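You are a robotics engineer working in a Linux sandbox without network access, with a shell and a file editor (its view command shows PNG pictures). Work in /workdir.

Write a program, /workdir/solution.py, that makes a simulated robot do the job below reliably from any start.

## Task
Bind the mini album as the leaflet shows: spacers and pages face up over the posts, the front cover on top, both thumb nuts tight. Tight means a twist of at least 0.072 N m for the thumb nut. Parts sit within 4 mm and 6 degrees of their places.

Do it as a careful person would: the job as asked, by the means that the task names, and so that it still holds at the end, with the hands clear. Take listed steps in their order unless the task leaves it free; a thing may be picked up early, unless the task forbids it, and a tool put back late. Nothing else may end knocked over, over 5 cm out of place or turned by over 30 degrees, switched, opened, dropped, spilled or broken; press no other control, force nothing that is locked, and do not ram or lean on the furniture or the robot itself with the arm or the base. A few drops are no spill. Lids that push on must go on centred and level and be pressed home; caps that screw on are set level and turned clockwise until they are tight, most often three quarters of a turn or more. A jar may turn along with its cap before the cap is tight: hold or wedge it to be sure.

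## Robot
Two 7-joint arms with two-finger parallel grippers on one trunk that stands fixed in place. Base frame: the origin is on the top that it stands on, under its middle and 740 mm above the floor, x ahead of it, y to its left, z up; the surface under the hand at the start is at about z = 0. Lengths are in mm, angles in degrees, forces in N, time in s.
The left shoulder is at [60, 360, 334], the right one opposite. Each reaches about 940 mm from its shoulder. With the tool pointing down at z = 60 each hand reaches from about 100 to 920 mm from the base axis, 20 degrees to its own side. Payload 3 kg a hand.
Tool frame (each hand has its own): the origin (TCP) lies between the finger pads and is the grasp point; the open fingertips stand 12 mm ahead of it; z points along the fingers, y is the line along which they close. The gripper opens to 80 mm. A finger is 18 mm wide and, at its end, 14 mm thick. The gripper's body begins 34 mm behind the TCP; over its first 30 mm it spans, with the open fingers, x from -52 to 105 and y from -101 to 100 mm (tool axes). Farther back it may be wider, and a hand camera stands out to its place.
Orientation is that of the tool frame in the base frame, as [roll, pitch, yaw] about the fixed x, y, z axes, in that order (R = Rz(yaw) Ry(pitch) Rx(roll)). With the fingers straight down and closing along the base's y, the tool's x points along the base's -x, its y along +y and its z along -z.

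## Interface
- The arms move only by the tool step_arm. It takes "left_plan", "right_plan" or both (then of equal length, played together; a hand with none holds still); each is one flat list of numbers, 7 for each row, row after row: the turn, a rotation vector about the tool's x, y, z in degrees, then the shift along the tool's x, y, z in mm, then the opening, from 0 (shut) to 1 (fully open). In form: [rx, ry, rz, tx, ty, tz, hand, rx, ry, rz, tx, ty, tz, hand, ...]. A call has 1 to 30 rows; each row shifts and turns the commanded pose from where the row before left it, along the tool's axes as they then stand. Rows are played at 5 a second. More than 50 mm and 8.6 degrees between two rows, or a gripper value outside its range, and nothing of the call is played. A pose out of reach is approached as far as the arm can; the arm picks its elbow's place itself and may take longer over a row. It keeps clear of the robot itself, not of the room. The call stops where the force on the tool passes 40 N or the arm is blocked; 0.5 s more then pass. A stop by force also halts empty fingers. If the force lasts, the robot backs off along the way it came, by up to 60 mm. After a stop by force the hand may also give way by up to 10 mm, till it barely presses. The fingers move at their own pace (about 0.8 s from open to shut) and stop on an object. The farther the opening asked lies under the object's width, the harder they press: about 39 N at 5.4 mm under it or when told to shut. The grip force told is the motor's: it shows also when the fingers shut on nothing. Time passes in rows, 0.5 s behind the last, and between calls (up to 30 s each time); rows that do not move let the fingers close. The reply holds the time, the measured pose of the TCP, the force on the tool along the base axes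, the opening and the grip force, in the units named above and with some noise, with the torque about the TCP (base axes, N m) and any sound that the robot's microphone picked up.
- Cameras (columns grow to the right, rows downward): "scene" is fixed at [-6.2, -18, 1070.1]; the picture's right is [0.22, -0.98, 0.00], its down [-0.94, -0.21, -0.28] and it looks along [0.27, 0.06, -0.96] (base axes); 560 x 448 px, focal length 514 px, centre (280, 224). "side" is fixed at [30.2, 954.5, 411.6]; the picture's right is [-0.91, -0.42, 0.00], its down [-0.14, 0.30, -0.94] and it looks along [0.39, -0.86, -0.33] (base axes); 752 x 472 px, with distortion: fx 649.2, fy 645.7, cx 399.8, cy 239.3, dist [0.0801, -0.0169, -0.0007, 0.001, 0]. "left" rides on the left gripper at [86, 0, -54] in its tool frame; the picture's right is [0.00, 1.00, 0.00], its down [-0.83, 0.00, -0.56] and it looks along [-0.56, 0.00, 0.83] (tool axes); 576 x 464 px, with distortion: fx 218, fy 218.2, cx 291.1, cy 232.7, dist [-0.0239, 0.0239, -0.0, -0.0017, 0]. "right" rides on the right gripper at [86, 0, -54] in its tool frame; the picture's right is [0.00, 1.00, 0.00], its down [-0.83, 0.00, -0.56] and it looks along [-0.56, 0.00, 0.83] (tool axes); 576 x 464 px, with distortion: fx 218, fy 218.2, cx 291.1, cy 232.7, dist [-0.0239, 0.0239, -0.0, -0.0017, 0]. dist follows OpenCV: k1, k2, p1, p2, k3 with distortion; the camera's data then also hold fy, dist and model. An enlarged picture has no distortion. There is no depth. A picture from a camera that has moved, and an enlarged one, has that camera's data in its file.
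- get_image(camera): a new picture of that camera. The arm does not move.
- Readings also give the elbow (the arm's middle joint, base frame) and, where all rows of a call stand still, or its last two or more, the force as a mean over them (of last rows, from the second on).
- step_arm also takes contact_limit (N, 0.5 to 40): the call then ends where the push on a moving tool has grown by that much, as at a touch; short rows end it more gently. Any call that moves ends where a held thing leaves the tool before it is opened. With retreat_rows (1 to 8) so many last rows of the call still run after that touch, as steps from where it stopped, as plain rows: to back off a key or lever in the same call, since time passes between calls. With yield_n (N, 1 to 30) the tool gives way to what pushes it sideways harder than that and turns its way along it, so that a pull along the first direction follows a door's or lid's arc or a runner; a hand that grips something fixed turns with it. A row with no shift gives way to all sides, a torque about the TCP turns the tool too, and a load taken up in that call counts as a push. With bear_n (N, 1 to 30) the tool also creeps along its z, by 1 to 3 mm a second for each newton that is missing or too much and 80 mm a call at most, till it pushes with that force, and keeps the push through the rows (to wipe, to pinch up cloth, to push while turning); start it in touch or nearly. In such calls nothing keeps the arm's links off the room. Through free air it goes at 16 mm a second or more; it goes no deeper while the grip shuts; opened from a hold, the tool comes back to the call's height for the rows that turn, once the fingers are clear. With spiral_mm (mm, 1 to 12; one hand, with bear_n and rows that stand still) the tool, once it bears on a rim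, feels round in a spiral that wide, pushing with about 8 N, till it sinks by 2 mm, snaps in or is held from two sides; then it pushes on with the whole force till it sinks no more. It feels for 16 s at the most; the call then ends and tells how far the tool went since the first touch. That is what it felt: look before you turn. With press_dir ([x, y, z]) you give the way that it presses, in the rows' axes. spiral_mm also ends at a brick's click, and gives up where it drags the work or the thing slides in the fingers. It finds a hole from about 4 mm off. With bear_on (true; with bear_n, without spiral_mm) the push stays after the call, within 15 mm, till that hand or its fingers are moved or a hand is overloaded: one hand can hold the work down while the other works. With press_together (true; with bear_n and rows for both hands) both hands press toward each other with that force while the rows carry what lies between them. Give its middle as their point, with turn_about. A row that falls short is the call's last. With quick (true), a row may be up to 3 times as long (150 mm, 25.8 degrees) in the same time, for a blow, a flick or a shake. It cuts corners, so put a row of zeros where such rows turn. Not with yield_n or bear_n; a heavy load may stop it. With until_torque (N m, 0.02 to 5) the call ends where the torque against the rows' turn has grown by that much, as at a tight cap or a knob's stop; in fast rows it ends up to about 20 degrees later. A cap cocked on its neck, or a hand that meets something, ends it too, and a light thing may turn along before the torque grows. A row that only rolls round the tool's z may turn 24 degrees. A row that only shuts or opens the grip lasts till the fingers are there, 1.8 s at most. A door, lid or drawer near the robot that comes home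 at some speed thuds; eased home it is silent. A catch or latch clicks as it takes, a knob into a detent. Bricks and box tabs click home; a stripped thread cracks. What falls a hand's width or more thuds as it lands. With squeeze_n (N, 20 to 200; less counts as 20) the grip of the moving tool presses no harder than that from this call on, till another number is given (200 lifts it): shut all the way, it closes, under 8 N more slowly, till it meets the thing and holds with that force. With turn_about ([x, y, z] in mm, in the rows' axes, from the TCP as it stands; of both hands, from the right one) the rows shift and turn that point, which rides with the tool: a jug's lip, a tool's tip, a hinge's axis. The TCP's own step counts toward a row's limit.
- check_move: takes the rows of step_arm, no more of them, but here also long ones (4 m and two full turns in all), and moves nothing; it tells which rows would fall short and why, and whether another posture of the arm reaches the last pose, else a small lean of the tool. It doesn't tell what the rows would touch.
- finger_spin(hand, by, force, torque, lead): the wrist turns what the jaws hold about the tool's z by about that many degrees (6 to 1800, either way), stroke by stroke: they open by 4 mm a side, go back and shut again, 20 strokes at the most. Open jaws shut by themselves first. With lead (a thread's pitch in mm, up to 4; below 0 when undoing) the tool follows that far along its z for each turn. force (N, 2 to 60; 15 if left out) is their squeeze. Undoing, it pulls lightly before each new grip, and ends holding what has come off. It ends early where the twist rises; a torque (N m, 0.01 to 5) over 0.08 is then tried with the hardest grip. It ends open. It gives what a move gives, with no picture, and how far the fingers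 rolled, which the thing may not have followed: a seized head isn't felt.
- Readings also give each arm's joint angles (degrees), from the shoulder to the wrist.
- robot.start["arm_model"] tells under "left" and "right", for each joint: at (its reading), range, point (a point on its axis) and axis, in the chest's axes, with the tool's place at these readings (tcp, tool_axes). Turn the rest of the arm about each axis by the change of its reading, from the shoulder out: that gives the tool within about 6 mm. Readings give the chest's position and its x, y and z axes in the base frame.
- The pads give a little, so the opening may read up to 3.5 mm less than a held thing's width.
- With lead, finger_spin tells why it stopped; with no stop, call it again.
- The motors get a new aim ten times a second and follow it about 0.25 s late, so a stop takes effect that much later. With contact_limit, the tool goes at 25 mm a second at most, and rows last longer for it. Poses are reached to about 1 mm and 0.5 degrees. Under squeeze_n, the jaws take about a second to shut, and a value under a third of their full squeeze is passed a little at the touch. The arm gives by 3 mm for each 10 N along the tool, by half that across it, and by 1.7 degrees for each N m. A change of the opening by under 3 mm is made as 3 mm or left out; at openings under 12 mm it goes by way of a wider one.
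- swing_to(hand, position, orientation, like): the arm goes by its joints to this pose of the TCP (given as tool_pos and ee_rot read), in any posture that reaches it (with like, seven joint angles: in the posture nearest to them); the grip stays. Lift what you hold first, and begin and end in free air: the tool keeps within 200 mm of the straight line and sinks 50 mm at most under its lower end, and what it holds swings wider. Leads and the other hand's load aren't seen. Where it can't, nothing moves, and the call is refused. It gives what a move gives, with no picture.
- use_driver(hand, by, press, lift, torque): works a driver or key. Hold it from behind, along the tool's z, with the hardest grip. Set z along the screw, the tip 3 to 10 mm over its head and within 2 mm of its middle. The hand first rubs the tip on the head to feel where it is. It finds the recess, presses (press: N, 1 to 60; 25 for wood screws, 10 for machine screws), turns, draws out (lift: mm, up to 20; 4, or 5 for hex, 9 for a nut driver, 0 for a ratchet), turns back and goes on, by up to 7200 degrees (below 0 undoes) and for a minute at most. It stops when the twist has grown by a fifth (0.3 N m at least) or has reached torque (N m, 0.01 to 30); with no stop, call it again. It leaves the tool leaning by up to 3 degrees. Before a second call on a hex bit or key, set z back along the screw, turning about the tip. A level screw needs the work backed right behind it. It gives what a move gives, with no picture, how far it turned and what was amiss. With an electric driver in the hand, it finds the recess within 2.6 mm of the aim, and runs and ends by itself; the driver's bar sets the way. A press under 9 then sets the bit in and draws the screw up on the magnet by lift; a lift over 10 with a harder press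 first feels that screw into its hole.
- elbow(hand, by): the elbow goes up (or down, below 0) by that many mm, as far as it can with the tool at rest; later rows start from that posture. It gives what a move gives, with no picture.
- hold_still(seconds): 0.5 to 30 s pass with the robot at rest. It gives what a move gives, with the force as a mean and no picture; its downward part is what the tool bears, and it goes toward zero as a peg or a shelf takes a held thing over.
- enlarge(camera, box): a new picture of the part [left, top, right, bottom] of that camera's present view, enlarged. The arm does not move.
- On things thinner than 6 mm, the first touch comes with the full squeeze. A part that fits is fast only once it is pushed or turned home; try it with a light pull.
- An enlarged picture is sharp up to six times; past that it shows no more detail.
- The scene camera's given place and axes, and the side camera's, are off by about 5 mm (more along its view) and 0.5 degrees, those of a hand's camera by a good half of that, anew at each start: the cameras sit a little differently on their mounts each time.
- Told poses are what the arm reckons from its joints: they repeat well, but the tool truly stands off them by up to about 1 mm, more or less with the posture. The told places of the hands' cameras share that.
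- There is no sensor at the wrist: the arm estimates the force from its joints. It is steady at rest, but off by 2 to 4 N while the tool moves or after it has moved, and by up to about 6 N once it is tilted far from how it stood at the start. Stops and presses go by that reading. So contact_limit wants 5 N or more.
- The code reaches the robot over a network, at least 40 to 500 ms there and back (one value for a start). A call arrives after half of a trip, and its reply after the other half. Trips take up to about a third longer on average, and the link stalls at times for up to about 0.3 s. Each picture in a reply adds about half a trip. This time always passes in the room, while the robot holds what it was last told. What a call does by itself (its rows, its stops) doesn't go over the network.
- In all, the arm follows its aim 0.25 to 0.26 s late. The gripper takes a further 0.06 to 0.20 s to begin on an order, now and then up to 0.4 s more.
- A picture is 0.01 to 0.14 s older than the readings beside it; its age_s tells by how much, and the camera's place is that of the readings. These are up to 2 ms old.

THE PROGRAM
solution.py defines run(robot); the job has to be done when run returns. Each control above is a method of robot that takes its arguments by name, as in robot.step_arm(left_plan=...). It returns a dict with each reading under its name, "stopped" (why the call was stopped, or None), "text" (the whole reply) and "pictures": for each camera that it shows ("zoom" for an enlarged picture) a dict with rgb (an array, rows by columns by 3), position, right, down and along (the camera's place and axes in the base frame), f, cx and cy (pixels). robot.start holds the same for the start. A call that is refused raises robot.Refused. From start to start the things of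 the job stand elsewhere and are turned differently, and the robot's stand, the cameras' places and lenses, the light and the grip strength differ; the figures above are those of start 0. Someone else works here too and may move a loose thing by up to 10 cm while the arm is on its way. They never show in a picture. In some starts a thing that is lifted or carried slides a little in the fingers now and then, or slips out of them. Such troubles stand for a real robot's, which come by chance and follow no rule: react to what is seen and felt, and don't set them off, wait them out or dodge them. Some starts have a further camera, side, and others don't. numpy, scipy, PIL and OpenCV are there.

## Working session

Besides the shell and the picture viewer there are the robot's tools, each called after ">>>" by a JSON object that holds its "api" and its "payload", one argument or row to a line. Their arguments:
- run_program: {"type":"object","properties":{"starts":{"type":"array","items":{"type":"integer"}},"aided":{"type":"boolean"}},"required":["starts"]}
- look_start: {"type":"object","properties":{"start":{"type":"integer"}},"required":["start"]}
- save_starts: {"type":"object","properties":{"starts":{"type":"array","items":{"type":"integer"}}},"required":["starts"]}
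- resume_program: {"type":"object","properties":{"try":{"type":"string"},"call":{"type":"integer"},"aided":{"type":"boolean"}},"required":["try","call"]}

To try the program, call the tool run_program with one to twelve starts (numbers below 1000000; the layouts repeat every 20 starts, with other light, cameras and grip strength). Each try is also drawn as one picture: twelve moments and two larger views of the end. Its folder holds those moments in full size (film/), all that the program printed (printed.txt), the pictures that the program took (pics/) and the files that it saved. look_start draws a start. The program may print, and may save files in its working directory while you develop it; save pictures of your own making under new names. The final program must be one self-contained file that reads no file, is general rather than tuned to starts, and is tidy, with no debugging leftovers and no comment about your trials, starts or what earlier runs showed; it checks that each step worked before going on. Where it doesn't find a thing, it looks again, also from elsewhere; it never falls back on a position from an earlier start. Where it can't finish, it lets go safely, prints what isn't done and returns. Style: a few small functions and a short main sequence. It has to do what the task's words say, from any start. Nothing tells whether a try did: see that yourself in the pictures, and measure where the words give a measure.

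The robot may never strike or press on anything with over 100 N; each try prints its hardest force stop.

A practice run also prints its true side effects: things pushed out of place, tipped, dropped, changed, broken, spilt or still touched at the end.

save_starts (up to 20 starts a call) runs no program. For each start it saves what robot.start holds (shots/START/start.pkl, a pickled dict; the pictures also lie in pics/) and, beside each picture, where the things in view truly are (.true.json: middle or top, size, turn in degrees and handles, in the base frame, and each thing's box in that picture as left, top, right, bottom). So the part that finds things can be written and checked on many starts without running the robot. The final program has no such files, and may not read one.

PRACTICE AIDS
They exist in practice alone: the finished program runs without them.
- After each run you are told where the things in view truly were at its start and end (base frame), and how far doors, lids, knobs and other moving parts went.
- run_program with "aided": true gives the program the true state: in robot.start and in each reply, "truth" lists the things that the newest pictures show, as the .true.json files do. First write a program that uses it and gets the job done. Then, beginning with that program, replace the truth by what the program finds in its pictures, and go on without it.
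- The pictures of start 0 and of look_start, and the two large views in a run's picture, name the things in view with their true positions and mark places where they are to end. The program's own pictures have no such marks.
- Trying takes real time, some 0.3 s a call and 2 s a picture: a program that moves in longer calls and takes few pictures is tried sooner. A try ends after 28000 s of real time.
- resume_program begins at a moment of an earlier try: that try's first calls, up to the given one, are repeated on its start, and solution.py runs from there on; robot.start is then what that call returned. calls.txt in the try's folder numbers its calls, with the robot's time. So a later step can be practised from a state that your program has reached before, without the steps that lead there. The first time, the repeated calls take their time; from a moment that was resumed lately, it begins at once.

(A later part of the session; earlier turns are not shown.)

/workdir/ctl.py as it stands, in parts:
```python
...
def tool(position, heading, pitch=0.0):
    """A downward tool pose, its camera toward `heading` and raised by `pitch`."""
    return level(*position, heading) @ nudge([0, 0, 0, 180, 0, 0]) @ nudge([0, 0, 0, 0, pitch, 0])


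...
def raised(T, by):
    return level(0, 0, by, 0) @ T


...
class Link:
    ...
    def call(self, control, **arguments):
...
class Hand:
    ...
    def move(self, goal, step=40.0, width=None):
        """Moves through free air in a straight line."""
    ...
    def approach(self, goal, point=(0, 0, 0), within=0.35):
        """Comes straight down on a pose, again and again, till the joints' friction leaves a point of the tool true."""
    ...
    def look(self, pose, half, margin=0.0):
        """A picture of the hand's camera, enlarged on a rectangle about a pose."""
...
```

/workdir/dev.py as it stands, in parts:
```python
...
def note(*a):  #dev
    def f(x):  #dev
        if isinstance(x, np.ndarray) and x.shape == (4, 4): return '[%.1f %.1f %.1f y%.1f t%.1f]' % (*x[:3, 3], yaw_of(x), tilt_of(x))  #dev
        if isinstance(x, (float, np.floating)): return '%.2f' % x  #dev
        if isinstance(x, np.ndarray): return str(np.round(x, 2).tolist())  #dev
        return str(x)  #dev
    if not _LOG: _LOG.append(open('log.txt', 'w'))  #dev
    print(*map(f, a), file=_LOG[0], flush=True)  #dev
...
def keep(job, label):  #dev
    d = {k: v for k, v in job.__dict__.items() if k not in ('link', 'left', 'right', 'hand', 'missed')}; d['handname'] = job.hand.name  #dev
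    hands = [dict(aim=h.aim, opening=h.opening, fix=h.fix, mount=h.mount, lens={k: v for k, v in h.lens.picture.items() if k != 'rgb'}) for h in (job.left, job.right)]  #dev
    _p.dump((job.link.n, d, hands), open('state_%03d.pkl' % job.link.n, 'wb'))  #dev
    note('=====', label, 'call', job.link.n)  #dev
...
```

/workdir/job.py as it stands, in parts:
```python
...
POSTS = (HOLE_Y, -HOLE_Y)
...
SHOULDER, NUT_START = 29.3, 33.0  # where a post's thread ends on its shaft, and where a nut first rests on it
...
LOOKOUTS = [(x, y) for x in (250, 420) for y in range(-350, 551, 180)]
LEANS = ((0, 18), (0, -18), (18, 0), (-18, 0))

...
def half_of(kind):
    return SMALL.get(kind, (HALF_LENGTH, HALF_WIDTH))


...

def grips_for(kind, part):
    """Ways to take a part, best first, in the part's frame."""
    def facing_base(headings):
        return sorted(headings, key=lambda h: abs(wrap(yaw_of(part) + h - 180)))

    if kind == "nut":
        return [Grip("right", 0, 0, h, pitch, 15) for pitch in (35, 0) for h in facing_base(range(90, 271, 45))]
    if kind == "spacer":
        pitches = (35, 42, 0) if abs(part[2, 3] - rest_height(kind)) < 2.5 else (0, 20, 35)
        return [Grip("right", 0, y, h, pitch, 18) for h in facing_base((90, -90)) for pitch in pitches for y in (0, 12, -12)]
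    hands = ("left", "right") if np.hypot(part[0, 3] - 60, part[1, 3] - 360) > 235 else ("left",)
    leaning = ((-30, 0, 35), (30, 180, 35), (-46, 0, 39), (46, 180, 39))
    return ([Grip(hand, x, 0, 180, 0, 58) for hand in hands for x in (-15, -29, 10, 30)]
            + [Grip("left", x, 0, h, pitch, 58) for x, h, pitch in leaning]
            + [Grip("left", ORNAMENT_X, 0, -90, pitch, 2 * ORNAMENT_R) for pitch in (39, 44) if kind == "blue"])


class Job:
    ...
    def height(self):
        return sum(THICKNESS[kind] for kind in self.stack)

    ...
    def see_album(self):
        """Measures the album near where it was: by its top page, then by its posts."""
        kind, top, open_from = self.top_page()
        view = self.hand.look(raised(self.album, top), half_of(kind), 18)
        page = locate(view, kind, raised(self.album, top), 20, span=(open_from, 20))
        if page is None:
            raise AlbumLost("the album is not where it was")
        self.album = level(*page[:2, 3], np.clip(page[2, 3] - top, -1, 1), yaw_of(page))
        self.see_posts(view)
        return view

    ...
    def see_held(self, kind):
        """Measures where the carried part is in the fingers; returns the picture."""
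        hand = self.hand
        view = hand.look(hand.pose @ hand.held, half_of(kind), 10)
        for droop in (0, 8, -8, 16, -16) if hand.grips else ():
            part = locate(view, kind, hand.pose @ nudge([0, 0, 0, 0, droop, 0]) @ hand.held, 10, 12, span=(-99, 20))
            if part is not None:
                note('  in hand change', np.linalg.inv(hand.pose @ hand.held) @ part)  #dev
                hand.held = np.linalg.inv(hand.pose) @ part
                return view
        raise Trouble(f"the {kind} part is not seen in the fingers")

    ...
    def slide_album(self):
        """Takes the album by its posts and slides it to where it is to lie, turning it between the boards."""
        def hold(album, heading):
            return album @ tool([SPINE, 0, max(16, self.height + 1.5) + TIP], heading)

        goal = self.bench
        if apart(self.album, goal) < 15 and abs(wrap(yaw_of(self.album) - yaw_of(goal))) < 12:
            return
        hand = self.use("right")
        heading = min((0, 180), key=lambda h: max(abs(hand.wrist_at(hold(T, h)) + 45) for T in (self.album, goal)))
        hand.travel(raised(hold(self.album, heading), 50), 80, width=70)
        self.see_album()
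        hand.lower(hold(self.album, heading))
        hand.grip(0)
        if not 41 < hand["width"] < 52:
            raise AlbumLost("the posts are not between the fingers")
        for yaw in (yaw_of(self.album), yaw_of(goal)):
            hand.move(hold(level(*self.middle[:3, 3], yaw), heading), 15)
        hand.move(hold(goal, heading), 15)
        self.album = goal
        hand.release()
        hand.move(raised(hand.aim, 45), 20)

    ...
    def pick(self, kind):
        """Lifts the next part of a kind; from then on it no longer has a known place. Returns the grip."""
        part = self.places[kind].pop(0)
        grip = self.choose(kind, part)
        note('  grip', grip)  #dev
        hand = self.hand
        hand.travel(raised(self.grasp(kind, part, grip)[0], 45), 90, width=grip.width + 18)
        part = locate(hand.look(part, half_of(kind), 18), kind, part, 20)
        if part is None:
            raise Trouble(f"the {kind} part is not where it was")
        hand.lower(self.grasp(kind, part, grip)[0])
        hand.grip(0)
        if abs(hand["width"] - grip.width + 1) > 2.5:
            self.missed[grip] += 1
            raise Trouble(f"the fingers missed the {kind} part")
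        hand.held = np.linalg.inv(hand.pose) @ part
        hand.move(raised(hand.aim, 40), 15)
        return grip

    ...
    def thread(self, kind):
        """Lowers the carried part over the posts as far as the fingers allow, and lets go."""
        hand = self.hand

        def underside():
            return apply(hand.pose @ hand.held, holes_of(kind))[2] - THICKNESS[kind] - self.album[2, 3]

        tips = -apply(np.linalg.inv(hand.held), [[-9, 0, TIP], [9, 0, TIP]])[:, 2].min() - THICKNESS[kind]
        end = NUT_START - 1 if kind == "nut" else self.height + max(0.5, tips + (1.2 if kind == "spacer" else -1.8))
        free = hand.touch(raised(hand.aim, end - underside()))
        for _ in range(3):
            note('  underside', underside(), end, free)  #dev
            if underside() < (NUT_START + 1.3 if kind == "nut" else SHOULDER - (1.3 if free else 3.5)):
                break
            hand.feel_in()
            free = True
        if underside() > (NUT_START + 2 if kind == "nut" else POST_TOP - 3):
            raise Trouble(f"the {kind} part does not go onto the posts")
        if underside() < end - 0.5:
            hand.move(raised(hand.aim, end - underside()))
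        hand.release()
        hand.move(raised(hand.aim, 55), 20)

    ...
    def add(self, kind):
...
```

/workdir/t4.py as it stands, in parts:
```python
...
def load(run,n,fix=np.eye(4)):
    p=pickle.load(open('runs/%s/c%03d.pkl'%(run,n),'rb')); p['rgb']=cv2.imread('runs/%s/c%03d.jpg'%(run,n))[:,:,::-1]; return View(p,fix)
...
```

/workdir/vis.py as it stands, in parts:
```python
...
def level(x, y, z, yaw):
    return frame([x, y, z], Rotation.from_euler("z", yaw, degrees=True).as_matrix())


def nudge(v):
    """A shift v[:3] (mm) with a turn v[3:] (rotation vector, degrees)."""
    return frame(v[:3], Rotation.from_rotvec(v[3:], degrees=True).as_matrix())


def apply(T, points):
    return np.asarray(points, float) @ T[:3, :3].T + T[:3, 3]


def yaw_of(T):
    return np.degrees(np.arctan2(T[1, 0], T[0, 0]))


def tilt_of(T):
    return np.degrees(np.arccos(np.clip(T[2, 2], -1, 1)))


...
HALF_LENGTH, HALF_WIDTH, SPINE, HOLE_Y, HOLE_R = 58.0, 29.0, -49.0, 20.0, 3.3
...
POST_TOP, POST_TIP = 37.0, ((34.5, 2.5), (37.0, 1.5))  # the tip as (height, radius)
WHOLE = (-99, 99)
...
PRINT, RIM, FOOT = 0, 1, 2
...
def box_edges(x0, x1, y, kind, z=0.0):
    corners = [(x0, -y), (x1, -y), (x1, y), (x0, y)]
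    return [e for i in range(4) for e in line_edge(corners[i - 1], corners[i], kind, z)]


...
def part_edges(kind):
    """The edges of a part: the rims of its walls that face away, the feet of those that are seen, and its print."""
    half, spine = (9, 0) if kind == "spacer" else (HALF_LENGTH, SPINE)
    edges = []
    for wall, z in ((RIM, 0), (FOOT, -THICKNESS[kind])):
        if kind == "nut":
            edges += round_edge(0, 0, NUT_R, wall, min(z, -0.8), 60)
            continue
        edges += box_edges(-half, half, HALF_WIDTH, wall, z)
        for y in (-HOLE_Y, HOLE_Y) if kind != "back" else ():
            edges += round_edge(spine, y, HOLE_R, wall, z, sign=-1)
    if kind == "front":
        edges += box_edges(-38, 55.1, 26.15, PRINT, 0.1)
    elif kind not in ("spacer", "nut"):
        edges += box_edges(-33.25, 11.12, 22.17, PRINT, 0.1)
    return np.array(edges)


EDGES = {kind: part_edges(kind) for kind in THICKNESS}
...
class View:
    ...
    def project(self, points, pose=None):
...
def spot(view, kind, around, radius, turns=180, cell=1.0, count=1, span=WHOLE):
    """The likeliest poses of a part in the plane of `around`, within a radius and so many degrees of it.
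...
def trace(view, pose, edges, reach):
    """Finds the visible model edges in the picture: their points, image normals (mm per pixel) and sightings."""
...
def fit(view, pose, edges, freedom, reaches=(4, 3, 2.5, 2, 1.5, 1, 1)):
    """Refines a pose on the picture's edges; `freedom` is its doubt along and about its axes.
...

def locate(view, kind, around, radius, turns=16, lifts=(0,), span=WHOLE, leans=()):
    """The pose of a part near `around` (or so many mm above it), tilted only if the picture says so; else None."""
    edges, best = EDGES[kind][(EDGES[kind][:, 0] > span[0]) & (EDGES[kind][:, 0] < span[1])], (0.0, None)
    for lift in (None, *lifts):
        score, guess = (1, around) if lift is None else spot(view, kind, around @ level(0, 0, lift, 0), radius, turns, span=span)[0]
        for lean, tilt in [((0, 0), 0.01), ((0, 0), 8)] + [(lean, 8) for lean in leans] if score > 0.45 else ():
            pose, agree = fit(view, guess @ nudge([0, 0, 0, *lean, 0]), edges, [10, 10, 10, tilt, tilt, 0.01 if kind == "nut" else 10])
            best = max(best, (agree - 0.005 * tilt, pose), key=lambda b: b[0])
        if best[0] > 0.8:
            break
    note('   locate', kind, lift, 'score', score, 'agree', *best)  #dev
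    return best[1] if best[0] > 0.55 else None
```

View /workdir/start0/pics/000_scene.png

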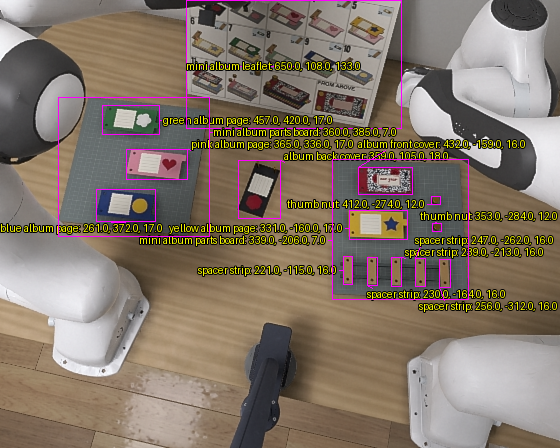

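```bash
cd /workdir; ls runs; cat lg.sh mkres.py mont.py t4.py b7.py tr.py; ./lg.sh 027_start5 80 260
```

```text
002_start0
003_start0
004_start0
005_start0
006_start12
006_start14
006_start2
006_start3
006_start5
006_start8
007_start0
008_start0
008_start5
008_start6
009_start0
010_start0
011_start0
012_start0
013_start0
014_start0
014_start5
014_start6
015_start0
015_start5
015_start6
016_start0
016_start5
016_start6
017_start5
018_start5
019_start5
020_start5
021_start5
022_start5
023_start5
024_start5
025_start5
026_start5
027_start5
#!/bin/bash
# lg.sh run nlines : compact tail of log
tail -${2:-30} runs/$1/log.txt | sed 's/; the commanded pose.*//; s/{.bear_n.*}/SPIRAL/; s/step_arm //; s/ (\(left\|right\) hand)//; s/\] [-0-9.]* \[[-0-9, ]*\]/]/' | cut -c1-${3:-190}
#!/usr/bin/env python3
# mkres.py run call body.py : builds solution.py whose run() restores the Job and calls go(job) of body.py
import sys,os
blob=open('runs/%s/state_%03d.pkl'%(sys.argv[1],int(sys.argv[2])),'rb').read().hex()
open('_res.py','w').write('\n\n'+open(sys.argv[3]).read()+'\n\nBLOB=%r\ndef run(robot):\n    go(restore(robot, BLOB))\n'%blob)
os.system('./build.sh _res.py')
import cv2,numpy as np,sys
# mont.py out h ncol files...
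out,h,nc=sys.argv[1],int(sys.argv[2]),int(sys.argv[3])
ims=[]
for f in sys.argv[4:]:
    i=cv2.imread(f if f.endswith(('.png','.jpg')) else f+'.png')
    i=cv2.resize(i,(int(i.shape[1]*h/i.shape[0]),h),interpolation=cv2.INTER_AREA if h<i.shape[0] else cv2.INTER_CUBIC)
    cv2.putText(i,f.split('/')[-1][:-4] if f.endswith('.png') else f.split('/')[-1],(4,14),0,0.5,(0,255,255),1); ims.append(i)
R=[np.hstack(ims[k:k+nc]) for k in range(0,len(ims),nc)]
W=max(r.shape[1] for r in R)
cv2.imwrite('/workdir/v/'+out+'.png',np.vstack([np.pad(r,((0,0),(0,W-r.shape[1]),(0,0))) for r in R]))
import pickle,re,sys,numpy as np,cv2
exec(open('vis.py').read()); exec(open('ctl.py').read())
def note(*a): pass
def load(run,n,fix=np.eye(4)):
    p=pickle.load(open('runs/%s/c%03d.pkl'%(run,n),'rb')); p['rgb']=cv2.imread('runs/%s/c%03d.jpg'%(run,n))[:,:,::-1]; return View(p,fix)
if __name__=='__main__':
  run='012_start0'
  L=open('runs/%s/log.txt'%run).read().split('\n')
  fix=pickle.load(open('runs/008_start0/state_031.pkl','rb'))[2][1]['fix']
  for i,l in enumerate(L):
    if 'change' in l:
        j=max(k for k in range(i) if 'enlarge' in L[k]); n=int(L[j].split()[0][1:])
        pos=np.array(eval(re.search(r'\[.*?\]',L[j-1]).group(0)))
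        v=load(run,n,fix); T=v.told@np.linalg.inv(CAMERA)
        x=[float(a) for a in re.search(r'\[(.*?) y',L[i-2]).group(1).split()]
        print(n,np.round(T[:3,3]-pos,2),np.round(apply(np.linalg.inv(T),x),2),l[17:40])
  print({k:x for k,x in v.picture.items() if k!='rgb'})
def go(job):
    job.hand=job.left; job.left.held=job.right.held=None; job.nuts=0; job.middle=level(335,110,0,-90); job.places.pop('back'); job.missed=Counter()
    job.find_wedge()
    job.add("nut")
    hand=job.hand
    keep(job,'tighten')
    nut = job.album @ level(SPINE, POSTS[0], 45, 0)
    hand.move(tool([*nut[:2,3], 90], 180), width=30)
    nut = locate(hand.look(nut, (8,8), 18), "nut", nut, 15)
    hand.approach(tool([*nut[:2,3], 47.5], 180))
    for i in range(4):
        r = job.link.call("finger_spin", hand="right", by=1800, force=15, torque=0.11, lead=0.8)
        print(r["text"].split('axes')[-1][50:], r['stopped'], [k for k in r if 'left' not in k and 'right' not in k])
        hand.aim = hand.pose
        t = job.link.call("get_image", camera="right")
        note('   TRUE', [(t['name'][-5:], t['centre'], t['yaw']) for t in t['truth'] if ('nut' in t['name'] or 'front' in t['name'] or 'board' in t['name'])])
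import json,glob
def truth(i):
    T={}
    for f in sorted(glob.glob(f'shots/{i}/pics/*.true.json')):
        for t in json.load(open(f))['things']:
            T[(t['name'],tuple(t['centre']))]=t
    return list(T.values())
if __name__=='__main__':
  for i in range(20):
    T=truth(i)
    print('==',i,len(T))
    d={}
    for t in T: d.setdefault(t['name'].replace('album','').replace('mini','').replace('page','').strip(),[]).append(t)
    print('; '.join(k+' '+' '.join('(%d,%d|%d)'%(t['centre'][0],t['centre'][1],t['yaw']) for t in v) for k,v in sorted(d.items())))
  S=set()
  for i in range(20):
    for t in truth(i): S.add((t['name'],tuple(t['size']),tuple(t['foot_top_z'])))
  for s in sorted(S): print(s)
#314 enlarge R 
   locate front 0 score 0.88 agree 0.64 [333.2 -17.8 33.6 y3.2 t9.2]
  posts 0.96 [0.1 0.9 0.0 y-0.3 t0.0] album [333.3 -17.1 1.0 y2.9 t0.0]
#315 R  [281.8, 0.1, 67.7] [-0.5, 0.0, -1.2] 14.30 23.80 0.21 [24, 23, 25, 135, 20, 50, 31]
#316 enlarge R 
   locate nut 0 score 0.94 agree 0.78 [281.1 -0.8 66.1 y3.3 t3.2]
  in hand change [-1.2 -1.1 2.3 y0.0 t3.2]
#317 R  [283.0, 1.4, 53.0] [0.3, 2.2, 1.6] 14.30 24.40 0.35 [24, 27, 24, 132, 21, 52, 30]
  approach miss [1.17, -0.17, 0.05]
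#318 R  [283.4, 1.4, 51.6] [-0.8, 1.4, 1.4] 14.30 24.30 0.20 [24, 28, 24, 132, 21, 52, 30]
  approach miss [0.77, -0.17, 1.45]
#319 R  [283.2, 1.5, 53.6] [-1.0, 2.2, -0.5] 14.30 24.00 0.27 [24, 27, 24, 132, 21, 52, 30]
  approach miss [0.97, -0.27, -0.55]
#320 R  [283.9, 1.0, 52.5] [-1.3, 1.8, 0.3] 14.30 24.10 0.30 [24, 27, 24, 132, 21, 52, 30]
  approach miss [0.27, 0.22, 0.55]
#321 R {'contact_limit': 7} [284.2, 1.1, 50.2] [-0.7, 2.8, 1.3] 14.30 24.40 0.34 [24, 28, 24, 132, 20, 52, 30] stopped in row 4: the force on the tool changed by as much as was asked
  underside 35.65 32.00 False
#322 R SPIRAL [286.7, 1.1, 49.9] [-0.4, 3.1, 5.0] 14.30 23.90 0.14 [24, 28, 24, 132, 21, 51, 30] the right tool went since the first touch: [2.9, -0.2, -0.2]
  underside 35.34 32.00 True
#323 R SPIRAL [289.7, 0.6, 49.8] [-0.4, 4.0, 6.7] 14.30 23.80 0.21 [24, 28, 24, 132, 20, 52, 30] the right tool went since the first touch: [2.8, -0.1, -0.2]
  underside 35.25 32.00 True
#324 R SPIRAL [292.9, 1.0, 49.7] [-1.1, 3.5, 6.1] 14.30 24.30 0.21 [24, 28, 24, 131, 20, 52, 30] the right tool went since the first touch: [3.0, 0.4, -0.1]
!!!!! the nut part does not go onto the posts
#325 check_move R  every row is in reach
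#326 R  [293.2, -0.3, 62.2] [-0.4, 1.0, -2.3] 14.30 24.50 0.09 [23, 26, 24, 131, 20, 54, 30]
#327 R  [304.4, -266.0, 63.4] [-1.1, 2.8, -2.1] 14.30 23.70 0.27 [5, 10, 10, 155, 11, 52, 7]
#328 R  [305.9, -265.5, 49.1] [-3.5, 2.7, 22.7] 14.30 23.90 0.34 [5, 13, 10, 154, 10, 50, 7]
#329 R  [305.7, -265.6, 48.8] [4.5, 1.8, 33.0] 14.30 23.70 0.26 [5, 13, 10, 155, 11, 49, 6]
!!!!! the right hand cannot reach [ 301. -265.   45.]
#330 check_move R  every row is in reach
#331 R  [299.5, -265.6, 54.5] [-1.1, 1.6, -3.2] 14.30 23.90 0.07 [5, 12, 10, 156, 12, 50, 7]
#332 R  [305.5, -265.7, 65.0] [-0.5, 1.1, -0.8] 14.30 24.20 0.06 [5, 10, 10, 155, 12, 52, 7]
#333 R  [301.9, -265.3, 65.4] [-0.9, 2.1, -1.5] 14.30 23.70 0.14 [5, 10, 10, 156, 12, 52, 7]
#334 R  [301.0, -265.9, 48.8] [-4.8, 0.2, 16.9] 14.30 23.50 0.07 [5, 13, 10, 155, 12, 50, 7]
#335 R  [301.2, -265.7, 48.7] [-9.3, -5.1, 33.5] 14.30 24.00 0.06 [5, 13, 10, 155, 11, 49, 7]
!!!!! the right hand cannot reach [ 301. -265.   45.]
#336 check_move R  every row is in reach
#337 R  [300.7, -264.3, 56.5] [-1.7, 2.4, -2.0] 14.30 24.50 0.21 [5, 11, 10, 156, 12, 50, 7]
#338 R  [301.2, -265.9, 65.5] [0.1, 1.7, -1.9] 14.30 23.80 0.20 [5, 10, 10, 156, 11, 52, 8]
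#339 R  [301.0, -265.9, 65.9] [0.2, 1.8, -2.3] 14.30 24.30 0.17 [5, 10, 10, 156, 12, 52, 7]
#340 R  [300.4, -264.7, 55.4] [0.6, 1.2, -2.4] 14.60 24.00 0.10 [5, 12, 10, 155, 11, 51, 8] stops so far: 1, the hardest at 44 N stopped in row 4: the force on the tool passed its limit at 44 N (the readings are from after the stop)
!!!!! the right hand was stopped: stopped in row 4: the force on the tool passed its limit at 44 N (the readings are from after the stop)
#341 check_move R  every row is in reach
#342 R  [300.3, -264.6, 65.2] [0.0, 1.0, -2.6] 14.60 23.90 0.13 [5, 10, 10, 156, 11, 53, 8] stops so far: 1, the hardest at 44 N
#343 R  [301.2, -265.4, 65.4] [-0.6, 1.3, -3.4] 14.30 24.10 0.09 [5, 10, 10, 156, 12, 52, 7] stops so far: 1, the hardest at 44 N
#344 R  [301.4, -265.5, 48.5] [-3.3, 0.1, 12.1] 14.60 24.20 0.13 [5, 13, 10, 155, 12, 50, 6] stops so far: 1, the hardest at 44 N
#345 R {'contact_limit': 7} [301.7, -265.5, 48.6] [-0.6, 1.3, 1.6] 14.30 23.90 0.18 [5, 13, 10, 155, 12, 50, 6] stops so far: 1, the hardest at 44 N stopped in row 2: the force on the tool changed by as much as was asked
#346 R {'squeeze_n': 25} [301.8, -265.5, 48.8] [-0.9, 0.8, 0.8] 27.30 0.00 0.10 [5, 13, 10, 155, 12, 50, 6] stops so far: 1, the hardest at 44 N
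#347 R  [301.1, -265.2, 93.8] [-1.0, 2.1, -0.8] 27.30 0.00 0.04 [5, 4, 10, 156, 12, 57, 7] stops so far: 1, the hardest at 44 N
#348 R  [301.1, -265.2, 93.8] [-0.9, 2.0, -0.7] 27.30 0.10 0.04 [5, 4, 10, 156, 12, 57, 7] stops so far: 1, the hardest at 44 N
#349 R  [301.2, -265.1, 100.1] [0.0, 2.8, -1.4] 27.30 0.00 0.15 [5, 3, 10, 156, 12, 58, 7] stops so far: 1, the hardest at 44 N
#350 R  [381.9, -264.9, 144.4] [-2.9, 2.5, 0.1] 79.70 0.10 0.17 [4, 2, 9, 146, 7, 64, 8] stops so far: 1, the hardest at 44 N
#351 enlarge R 
  candidate 0.73 [294.7 -269.5 18.0 y0.0 t0.0]
#352 R  [343.0, -269.5, 100.4] [-0.8, 0.8, -1.3] 79.70 0.10 0.09 [4, 5, 9, 152, 8, 57, 7] stops so far: 1, the hardest at 44 N
#353 R  [343.0, -269.4, 88.1] [-0.3, 1.3, -0.3] 79.70 0.10 0.23 [4, 8, 9, 151, 8, 55, 7] stops so far: 1, the hardest at 44 N
#354 enlarge R 
   locate nut None score 1 agree 0.96 [300.4 -266.2 40.2 y0.1 t12.3]
  seated [3.4 -267.0 -5.8 y-2.9 t12.3]
#355 check_move R  every row is in reach
  grip Grip(hand='right', x=0, y=0, heading=180, pitch=35, width=15)
#356 R  [342.9, -269.4, 89.8] [-0.1, 1.1, 0.4] 79.70 0.00 0.23 [4, 7, 9, 151, 8, 56, 7] stops so far: 1, the hardest at 44 N
#357 R  [300.4, -266.8, 90.2] [0.6, 1.1, -1.4] 33.20 0.10 0.20 [2, 2, 10, 159, 20, 53, -9] stops so far: 1, the hardest at 44 N
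#358 enlarge R 
   locate nut 0 score 0.94 agree 0.87 [300.7 -266.5 50.8 y-0.7 t7.9]
#359 R {'contact_limit': 7} [299.5, -266.1, 54.8] [-1.4, 0.9, -1.5] 33.20 0.10 0.25 [4, 8, 11, 161, 18, 41, -3] stops so far: 1, the hardest at 44 N
#360 R {'squeeze_n': 25} [299.5, -266.2, 55.1] [-1.2, 0.5, -0.5] 14.60 24.00 0.23 [5, 7, 11, 161, 18, 41, -2] stops so far: 1, the hardest at 44 N
#361 R  [299.7, -266.5, 94.7] [0.0, 1.6, -2.7] 14.60 24.00 0.34 [4, -2, 11, 162, 17, 49, -2] stops so far: 1, the hardest at 44 N
#362 R  [312.0, 1.3, 75.9] [-1.1, 0.8, -1.5] 14.60 24.30 0.19 [24, 24, 23, 131, 19, 53, 32] stops so far: 1, the hardest at 44 N
#363 enlarge R 
   locate front 0 score 0.27 agree 0.11 [335.1 -17.0 28.2 y4.2 t0.0]
!!!!! the album is not where it was
#364 check_move R  every row is in reach
#365 R  [298.7, -264.9, 64.6] [-0.3, 2.8, -0.6] 14.60 24.10 0.23 [6, 8, 10, 158, 12, 48, 9] stops so far: 1, the hardest at 44 N
#366 R  [299.4, -264.8, 57.0] [-1.5, 0.8, 0.9] 14.30 24.20 0.08 [7, 9, 10, 158, 12, 47, 9] stops so far: 2, the hardest at 44 N stopped in row 3: the force on the tool passed its limit at 40 N (the readings are from after the stop)
!!!!! the right hand was stopped: stopped in row 3: the force on the tool passed its limit at 40 N (the readings are from after the stop)
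#367 check_move R  every row is in reach
#368 R  [299.0, -264.6, 64.6] [-1.5, 0.3, -2.3] 14.30 23.70 0.12 [6, 8, 10, 158, 12, 48, 9] stops so far: 2, the hardest at 44 N
#369 R  [299.0, -264.8, 64.8] [-0.8, 1.1, -2.1] 14.30 24.60 0.13 [6, 8, 10, 158, 12, 48, 8] stops so far: 2, the hardest at 44 N
#370 R  [298.6, -265.1, 56.8] [0.1, 1.8, -2.1] 14.30 23.80 0.16 [6, 9, 10, 158, 12, 47, 8] stops so far: 3, the hardest at 44 N stopped in row 2: the force on the tool passed its limit at 40 N (the readings are from after the stop)
```

```bash
cd /workdir; cat t7.py; cat vt.py; ls runs/027_start5 | head -50; ls runs/021_start5/*.pkl runs/021_start5/pics/*.pkl 2>/dev/null | tr '\n' ' '; head -45 runs/027_start5/log.txt | cut -c1-200
```

```text
exec(open('t4.py').read().split("if __name__")[0])
for run in ('016_start0','016_start5','016_start6'):
    v=load(run,6)
    for name,pt in (('mat',(330,-330,6)),('mat',(470,-100,6)),('mat',(290,-90,6)),('wood',(330,10,0)),('wood',(250,20,0)),('wood',(420,20,0))):
        x,y=np.meshgrid(np.arange(-4,5.),np.arange(-4,5.))
        l=np.log(v.sample(np.stack([x+pt[0],y+pt[1],0*x+pt[2]],-1))).mean((0,1))
        print(run[-1],name,np.round([l[0]-l[1],l[2]-l[1],l.mean()],2))
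import numpy as np,cv2,pickle
def project(c,P):
    d=np.asarray(P,float)-c['position']; z=d@c['along']; x=d@c['right']/z; y=d@c['down']/z
    if 'dist' in c:
        k1,k2,p1,p2,k3=c['dist']; r=x*x+y*y; g=1+r*(k1+r*(k2+r*k3))
        x,y=x*g+2*p1*x*y+p2*(r+2*x*x),y*g+p1*(r+2*y*y)+2*p2*x*y
    return np.stack([c['cx']+c['f']*x,c['cy']+c.get('fy',c['f'])*y],-1)
def ortho(c,ctr,yaw,z,w,h,res):
    u,v=np.meshgrid((np.arange(int(w/res))+.5)*res-w/2,h/2-(np.arange(int(h/res))+.5)*res)
    a=np.radians(yaw); P=np.stack([ctr[0]+u*np.cos(a)-v*np.sin(a),ctr[1]+u*np.sin(a)+v*np.cos(a),u*0+z],-1)
    m=(project(c,P)-0.5).astype(np.float32)
    return cv2.remap(c['rgb'],m[...,0],m[...,1],cv2.INTER_LINEAR)
def load(p): return pickle.load(open(p if p.endswith('.pkl') else p+'.pkl','rb'))
c290.jpg
c290.pkl
c292.jpg
c292.pkl
c307.jpg
c307.pkl
c314.jpg
c314.pkl
c316.jpg
c316.pkl
c351.jpg
c351.pkl
c354.jpg
c354.pkl
c358.jpg
c358.pkl
c363.jpg
c363.pkl
calls.txt
film
film.png
log.txt
pics
printed.txt
solution.py
state_290.pkl
runs/021_start5/c206.pkl runs/021_start5/c211.pkl runs/021_start5/c223.pkl runs/021_start5/c230.pkl runs/021_start5/c232.pkl runs/021_start5/c240.pkl runs/021_start5/c246.pkl runs/021_start5/c252.pkl runs/021_start5/c254.pkl runs/021_start5/c262.pkl runs/021_start5/c269.pkl runs/021_start5/c275.pkl runs/021_start5/c277.pkl runs/021_start5/c284.pkl runs/021_start5/state_196.pkl runs/021_start5/state_240.pkl runs/021_start5/state_262.pkl runs/021_start5/state_284.pkl #285 step_arm L  [327.6, 129.5, 119.6] [0.6, 1.6, -2.1] 70.10 0.00 -0.09 [10, -6, 33, 164, 9, 22, -56]
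#286 step_arm L  [380.0, 340.9, 279.8] [-0.5, 0.2, 0.1] 70.10 0.10 -0.16 [-13, -40, 17, 162, 13, 58, -34]
#287 elbow L {'by': 200} [380.1, 340.8, 279.8] [-1.1, 1.3, 0.1] 70.10 0.20 -0.09 [-2, -38, 6, 162, 4, 56, -27] left hand out of reach, approached as far as the arm can: row 1
#288 step_arm L  [419.7, 500.0, 400.0] [-0.8, 1.1, -0.7] 70.10 0.00 -0.09 [-22, -31, 0, 139, 0, 72, -2]
#289 step_arm R  [418.3, -99.7, 228.7] [-0.9, 1.7, -1.0] 79.40 0.20 0.12 [13, 8, 16, 124, 14, 79, 23]
#290 enlarge R 
   board 0.30 [335.0 -51.0 6.0 y2.0 t0.0]
===== nut call 290
#291 step_arm R  [323.0, 162.9, 91.5] [-2.1, 1.9, -1.5] 69.40 0.10 0.26 [34, 32, 29, 118, -26, 36, -11]
#292 enlarge R 
   locate front None score 1 agree 0.81 [328.6 112.7 28.5 y-89.6 t0.0]
  posts 0.83 [-0.9 0.1 0.0 y0.1 t0.0] album [328.8 113.6 -0.5 y-89.5 t0.0]
#293 step_arm R {'contact_limit': 7} [325.8, 162.6, 40.9] [0.5, 1.0, -1.0] 69.40 0.10 0.04 [37, 38, 25, 116, -30, 32, -8]
#294 step_arm R {'contact_limit': 7} [325.9, 162.5, 41.7] [0.3, 1.0, -1.1] 69.40 0.00 0.04 [37, 38, 25, 116, -29, 32, -8]
#295 step_arm R {'squeeze_n': 25} [326.3, 162.9, 41.6] [-0.2, 0.1, -1.4] 43.40 24.00 0.12 [37, 38, 25, 116, -30, 32, -8]
#296 step_arm R  [332.7, 158.9, 41.6] [-2.2, 0.7, -0.9] 43.40 24.10 0.05 [36, 38, 25, 116, -29, 32, -9]
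#297 step_arm R  [284.8, 108.3, 41.7] [0.2, 1.1, -2.1] 43.40 23.90 0.19 [19, 37, 41, 128, -49, 32, -84]
#298 step_arm R  [283.8, -18.8, 42.0] [-0.4, 1.3, -0.5] 43.40 24.20 0.12 [7, 25, 40, 149, -53, 20, -87]
#299 step_arm R {'squeeze_n': 25} [283.8, -18.7, 41.9] [-0.5, 1.6, -0.5] 56.40 0.20 0.13 [7, 25, 40, 149, -53, 20, -87]
#300 step_arm R  [284.1, -18.5, 87.0] [-1.4, 0.2, -0.5] 56.40 0.10 0.14 [-6, 16, 55, 152, -37, 23, -99]
#301 check_move R  every row is in reach
  grip Grip(hand='right', x=0, y=0, heading=180, pitch=35, width=15)
#302 step_arm R  [284.1, -18.4, 89.5] [-1.4, 0.9, -1.3] 56.40 0.00 0.12 [-7, 16, 56, 152, -36, 23, -99]
#303 step_arm R  [292.8, -150.4, 90.1] [-0.3, 0.8, -2.4] 56.40 0.10 0.02 [1, 0, 44, 161, -21, 36, -21]
#304 elbow R {'by': 200} [292.8, -150.4, 90.1] [-0.2, 0.8, -2.4] 56.40 0.00 0.03 [1, 0, 44, 161, -21, 36, -21] right hand out of reach, approached as far as the arm can: row 1
#305 step_arm R  [300.3, -265.4, 89.6] [-0.9, 1.5, -1.0] 32.50 0.00 0.22 [-12, 3, 28, 158, 9, 53, 8]
#306 step_arm R  [300.1, -265.9, 67.0] [-1.7, 2.2, -0.9] 32.50 0.00 0.28 [-12, 8, 27, 158, 7, 49, 10]
#307 enlarge R 
   locate nut 0 score 0.97 agree 0.97 [294.4 -271.9 19.1 y-0.0 t0.0]
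#308 step_arm R {'contact_limit': 7} [294.0, -272.2, 23.1] [-1.5, 2.0, -0.5] 32.50 0.00 0.32 [-14, 18, 26, 158, -1, 40, 14]
#309 step_arm R {'squeeze_n': 25} [294.0, -272.2, 23.0] [-1.4, 2.0, -0.4] 14.30 23.60 0.32 [-14, 18, 26, 158, -1, 40, 14]
#310 step_arm R  [294.5, -272.1, 62.8] [-1.0, 1.1, -0.9] 14.30 23.80 0.24 [-16, 9, 30, 159, 5, 48, 10]
#311 step_arm R  [303.8, -115.9, 70.2] [-0.6, 1.3, -0.6] 14.30 24.00 0.23 [-3, 18, 38, 146, 11, 49, 26]
#312 elbow R {'by': 200} [304.5, -115.3, 70.0] [-0.2, 1.5, -1.1] 14.30 24.00 0.13 [16, 15, 20, 146, 19, 51, 20] right hand out of reach, approached as far as the arm can: row 1
#313 step_arm R  [311.9, 1.5, 73.6] [-0.6, 2.4, -1.5] 14.30 23.50 0.16 [23, 25, 23, 131, 19, 53, 31]
#314 enlarge R 
   locate front 0 score 0.88 agree 0.64 [333.2 -17.8 33.6 y3.2 t9.2]
  posts 0.96 [0.1 0.9 0.0 y-0.3 t0.0] album [333.3 -17.1 1.0 y2.9 t0.0]
#315 step_arm R  [281.8, 0.1, 67.7] [-0.5, 0.0, -1.2] 14.30 23.80 0.21 [24, 23, 25, 135, 20, 50, 31]
#316 enlarge R 
   locate nut 0 score 0.94 agree 0.78 [281.1 -0.8 66.1 y3.3 t3.2]
  in hand change [-1.2 -1.1 2.3 y0.0 t3.2]
#317 step_arm R  [283.0, 1.4, 53.0] [0.3, 2.2, 1.6] 14.30 24.40 0.35 [24, 27, 24, 132, 21, 52, 30]
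  approach miss [1.17, -0.17, 0.05]
#318 step_arm R  [283.4, 1.4, 51.6] [-0.8, 1.4, 1.4] 14.30 24.30 0.20 [24, 28, 24, 132, 21, 52, 30]
```

```bash
cd /workdir; cat > ov.py <<'EOF'
exec(open('t4.py').read().split("if __name__")[0])
def fixes(run,n):
    return [h['fix'] for h in pickle.load(open('runs/%s/state_%03d.pkl'%(run,n),'rb'))[2]]
def draw(v,items,out,scale=2):
    im=cv2.resize(np.ascontiguousarray(v.picture['rgb'][:,:,::-1]),None,fx=scale,fy=scale,interpolation=cv2.INTER_CUBIC)
    for pose,edges in items:
        pts,ac,seen,st=trace(v,pose,edges,1)
        miss=((v.project(apply(pose,pts))-seen)*ac).sum(1)
        for p,m,s in zip(v.project(apply(pose,pts)),miss,st):
            cv2.circle(im,tuple(int(x) for x in (p+.5)*scale),2,(0,255,0) if abs(m)<.35 and s>.4 else (0,0,255),-1)
    cv2.imwrite('v/%s.png'%out,im)
EOF
cat > t8.py <<'EOF'
exec(open('ov.py').read())
fix=fixes('027_start5',290)[1]
v=load('027_start5',314,fix); print(v.rgb.shape)
P=level(333.3,-17.1,29,2.9)
for fr in ([10,10,.01,.01,.01,10],[10,10,10,.01,.01,10],[10,10,10,8,8,10]):
    E=EDGES['front']; E=E[(E[:,0]<20)]
    p,a=fit(v,P,E,fr); print(np.round(p[:3,3],2),yaw_of(p),tilt_of(p),a)
p,a=fit(v,P,E,[10,10,.01,.01,.01,10])
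draw(v,[(p,EDGES['front'])],'o')
EOF
python3 t8.py
```

```text
(461, 576, 3)
[333.28 -17.4   29.  ] 3.1217978843542644 0.00013563988735331591 0.6359832635983264
[333.29 -17.4   28.99] 3.108958793795889 0.0001149871779575335 0.6276150627615062
[333.24 -17.68  33.82] 3.279791887627562 8.9817622663004 0.6861924686192469
```

View /workdir/v/o.png

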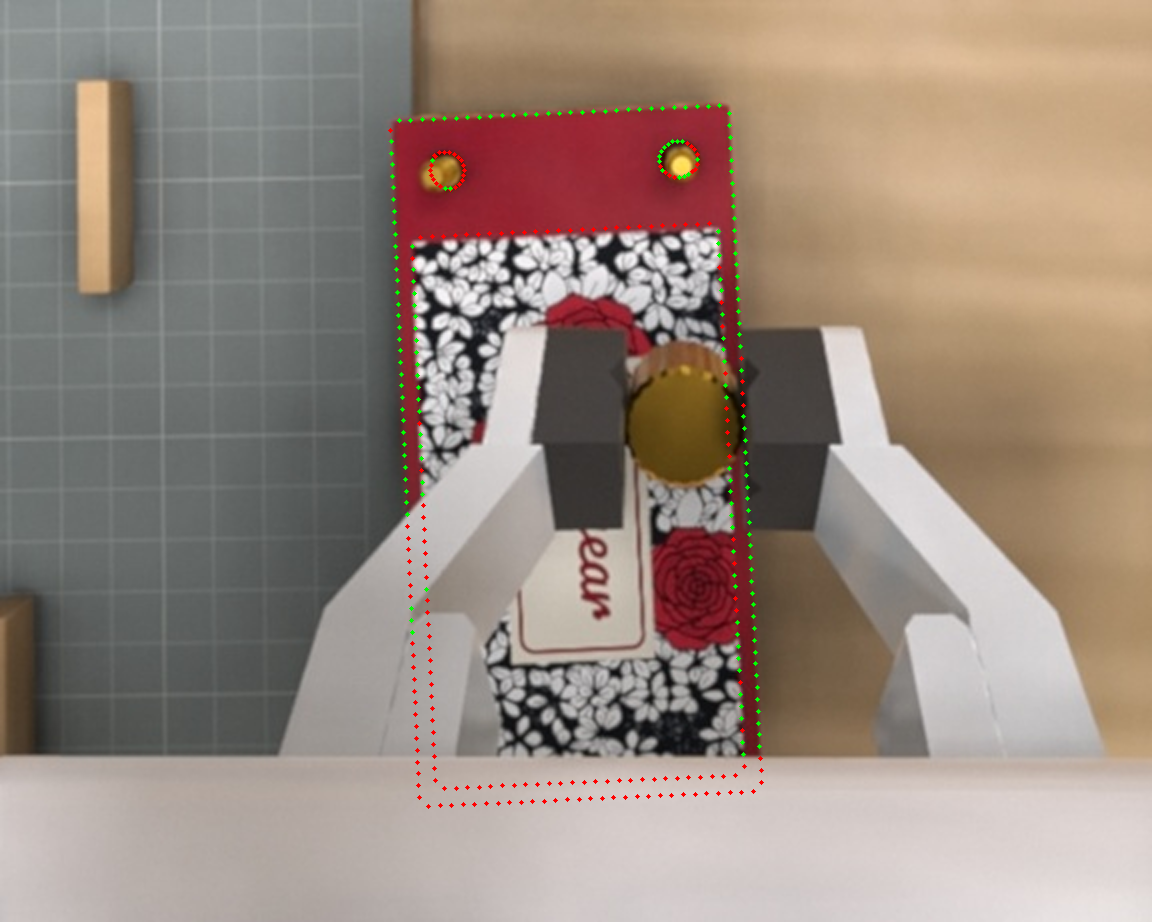

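```bash
cd /workdir; cat > t8.py <<'EOF'
exec(open('ov.py').read())
F=fixes('027_start5',290)
for run,n,fix,P in (('027_start5',314,F[1],level(333.3,-17.1,29,2.9)),('027_start5',292,F[1],level(328.6,112.7,29,-89.6)),('021_start5',284,F[0],level(328.6,112.7,29,-89.6))):
    v=load(run,n,fix)
    E=EDGES['front']; R=E[(E[:,6]!=PRINT)&((abs(E[:,0])>57.9)|(abs(E[:,1])>28.9))]
    p,a=fit(v,P,R,[10,10,3,.01,.01,10]); print(np.round(p[:3,3],2),yaw_of(p),a)
    for name,m in (('x0',E[:,3]<-.9),('x1',E[:,3]>.9),('y+',E[:,4]>.9),('y-',E[:,4]<-.9)):
        e=E[(E[:,6]==PRINT)&m]
        pts,ac,seen,st=trace(v,p,e,1.5)
        miss=((seen-v.project(apply(p,pts)))*ac).sum(1)
        if len(miss): print('   ',name,np.round(np.quantile(miss,[.25,.5,.75]),2),np.round(st.mean(),2))
    draw(v,[(p,E)],'o%d'%n,1)
EOF
python3 t8.py; python3 mont.py m 460 2 v/o292.png v/o284.png
```

```text
[333.28 -17.42  28.67] 3.084872062051042 0.6781609195402298
    x0 [-1.11 -0.96 -0.81] 1.0
    x1 [-0.52 -0.06  0.23] 0.22
    y+ [-0.75 -0.12  0.2 ] 0.98
    y- [-0.37  0.17  0.28] 0.59
[328.68 112.61  28.57] -89.4989389024951 1.0
    x0 [-0.48 -0.32 -0.15] 1.0
    x1 [-0.75 -0.01  0.01] 1.0
    y+ [-0.68 -0.02  0.17] 0.99
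    y- [-0.61 -0.03  0.13] 1.0
[326.85 114.09  28.71] -88.93610308751487 0.8333333333333334
    x0 [-1.14 -0.99 -0.83] 0.97
    x1 [-0.26  0.25  0.9 ] 1.0
    y+ [-0.6  -0.23  0.16] 1.0
    y- [-0.47  0.05  0.19] 1.0
```

View /workdir/v/m.png

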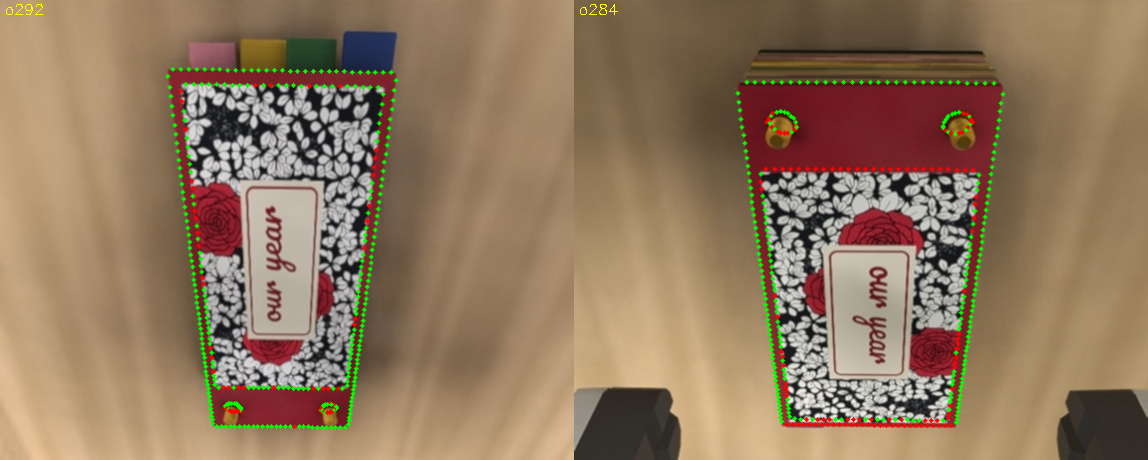

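```bash
cd /workdir; python3 - <<'EOF'
s=open('vis.py').read()
s=s.replace("box_edges(-38, 55.1, 26.15, PRINT, 0.1)","box_edges(-37.1, 55.1, 26.15, PRINT, 0.1)")
old=s[s.index("def locate("):]
new='''def locate(view, kind, around, radius, turns=16, lifts=(0,), span=WHOLE, leans=((0, 0),), rise=10):
    """The pose of a part near `around` (or so many mm above it), or None. It is taken to be as level as `around`
    unless one of the `leans` fits the picture better; `rise` is the doubt about its height."""
    edges, best = EDGES[kind][(EDGES[kind][:, 0] > span[0]) & (EDGES[kind][:, 0] < span[1])], (0.0, None)
    for lift in (None, *lifts):
        score, guess = (1, around) if lift is None else spot(view, kind, around @ level(0, 0, lift, 0), radius, turns, span=span)[0]
        for lean, tilt in [((0, 0), 0.01)] + [(lean, 8) for lean in leans] if score > 0.45 else ():
            pose, agree = fit(view, guess @ nudge([0, 0, 0, *lean, 0]), edges, [10, 10, rise, tilt, tilt, 0.01 if kind == "nut" else 10])
            best = max(best, (agree - 0.005 * tilt, pose), key=lambda b: b[0])
        if best[0] > 0.8:
            break
    note('   locate', kind, lift, 'score', score, 'agree', *best)  #dev
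    return best[1] if best[0] > 0.55 else None
'''
s=s.replace(old,new)
open('vis.py','w').write(s)
s=open('job.py').read()
s=s.replace("LEANS = ((0, 18), (0, -18), (18, 0), (-18, 0))","LEANS = ((0, 0), (0, 18), (0, -18), (18, 0), (-18, 0))")
s=s.replace('''def grips_for(''','''def doubts_for(kind):
    """A nut is too small for one picture to tell its height and tilt."""
    return dict(leans=(), rise=0.2) if kind == "nut" else {}


def grips_for(''')
s=s.replace('page = locate(view, kind, raised(self.album, top), 20, span=(open_from, 20))','page = locate(view, kind, raised(self.album, top), 20, span=(open_from, 20), leans=())')
s=s.replace('10, 12, span=(-99, 20))','10, 12, span=(-99, 20), **doubts_for(kind))')
s=s.replace('part = locate(hand.look(part, half_of(kind), 18), kind, part, 20)','part = locate(hand.look(part, half_of(kind), 18), kind, part, 20, **doubts_for(kind))')
s=s.replace('''(NUT_START + 1.3 if kind == "nut" else''','''(POST_TOP - 2 if kind == "nut" else''')
s=s.replace('''if underside() > (NUT_START + 2 if kind == "nut" else POST_TOP - 3):''','''if underside() > POST_TOP - (1.2 if kind == "nut" else 3):''')
s=s.replace('''        if underside() < end - 0.5:
''','''        if underside() < end - 0.5 and kind != "nut":
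''')
s=s.replace("if not 41 < hand[\"width\"] < 52:","if not 41 < hand[\"width\"] < 57:")
open('job.py','w').write(s)
EOF
cat > b8.py <<'EOF'
def truth(job):
    t = job.link.call("get_image", camera="scene")
    t2 = job.link.call("get_image", camera="right")
    note('   TRUE', sorted({(t['name'][-5:], tuple(t['centre']), t['yaw']) for t in t['truth']+t2['truth'] if ('nut' in t['name'] or 'front' in t['name'] or 'board' in t['name'])}))
def go(job):
    job.add("nut")
    hand=job.hand
    keep(job,'tighten')
    nut = job.album @ level(SPINE, POSTS[0], 45, 0)
    hand.move(tool([*nut[:2,3], 85], 180), width=30)
    job.see_album()
    nut = job.album @ level(SPINE, POSTS[0], 45, 0)
    note('nut by album', nut)
    locate(hand.look(nut, (8,8), 18), "nut", nut, 15, leans=())
    hand.approach(tool([*nut[:2,3], 47.5], 180))
    keep(job,'spin')
    for i in range(4):
        r = job.link.call("finger_spin", hand="right", by=1800, force=15, torque=0.11, lead=0.8)
        print(r["text"].split('axes')[-1][50:], r['stopped'], {k: r[k] for k in r if 'left' not in k and 'right' not in k and k not in ('text','truth','pictures') and 'chest' not in k})
        hand.aim = hand.pose
        truth(job)
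EOF
python3 mkres.py 027_start5 290 b8.py
```

```text
(no output)
```

>>> {"api": "resume_program", "payload": {
  "try": "027_start5",
  "call": 290,
  "aided": true
}}

```text
start 5: the program ran to its end; ended at 907 s after 49 calls; force stops 0; side effects: none; picture: runs/028_start5/film.png
truly, at the start (base frame, mm): album back cover middle [332.0, 113.0, 18.0], turned 77.0 degrees; spacer strip middle [189.0, -83.0, 16.0], turned -89.0 degrees; pink album page middle [306.0, 357.0, 17.0], turned -94.0 degrees; spacer strip middle [191.0, -133.0, 16.0], turned -89.0 degrees; yellow album page middle [291.0, -145.0, 17.0], turned -89.0 degrees; spacer strip middle [192.0, -183.0, 16.0], turned -89.0 degrees; green album page middle [410.0, 425.0, 17.0], turned -94.0 degrees; spacer strip middle [193.0, -233.0, 16.0], turned -89.0 degrees; blue album page middle [209.0, 408.0, 17.0], turned -94.0 degrees; spacer strip middle [194.0, -283.0, 16.0], turned -89.0 degrees; album front cover middle [391.0, -158.0, 16.0], turned -89.0 degrees; thumb nut middle [294.0, -271.0, 12.0], turned 91.0 degrees; thumb nut middle [371.0, -284.0, 12.0], turned -79.0 degrees; mini album leaflet middle [591.0, 93.0, 133.0], turned -89.0 degrees
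truly, at the end (base frame, mm): album back cover middle [333.0, -19.0, 18.0], turned 1.0 degrees; spacer strip middle [284.0, -19.0, 4.0], turned 1.0 degrees; pink album page middle [337.0, -19.0, 8.0], turned 1.0 degrees; spacer strip middle [284.0, -19.0, 9.0], turned 1.0 degrees; yellow album page middle [337.0, -19.0, 13.0], turned 0.0 degrees; spacer strip middle [284.0, -19.0, 14.0], turned 1.0 degrees; green album page middle [337.0, -18.0, 18.0], turned 1.0 degrees; spacer strip middle [284.0, -20.0, 19.0], turned 1.0 degrees; blue album page middle [337.0, -19.0, 23.0], turned 1.0 degrees; spacer strip middle [284.0, -20.0, 24.0], turned 1.0 degrees; album front cover middle [333.0, -19.0, 27.0], turned 1.0 degrees; thumb nut middle [284.0, 1.0, 34.0], turned 70.0 degrees; thumb nut middle [371.0, -285.0, 12.0], turned -79.0 degrees; mini album parts board middle [292.0, -193.0, 7.0], turned -89.0 degrees; mini album leaflet middle [591.0, 93.0, 133.0], turned -89.0 degrees; mini album parts board middle [309.0, 406.0, 7.0], turned -94.0 degrees
0]]
fingers rolled: 990.0
strokes: 7 None {'stopped': None, 'time': 795.1, 'fingers rolled': 990.0, 'strokes': 7}
0]]
fingers rolled: 900.0
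strokes: 6 None {'stopped': None, 'time': 856.2, 'fingers rolled': 900.0, 'strokes': 6}
0]]
fingers rolled: 261.0
strokes: 4
stopped: the twist at the wrist rose to the torque asked for the twist at the wrist rose to the torque asked for {'stopped': 'the twist at the wrist rose to the torque asked for', 'time': 891.3, 'fingers rolled': 261.0, 'strokes': 4}
0]]
fingers rolled: 24.0
strokes: 2
stopped: the twist at the wrist rose to the torque asked for the twist at the wrist rose to the torque asked for {'stopped': 'the twist at the wrist rose to the torque asked for', 'time': 905.4, 'fingers rolled': 24.0, 'strokes': 2}
```

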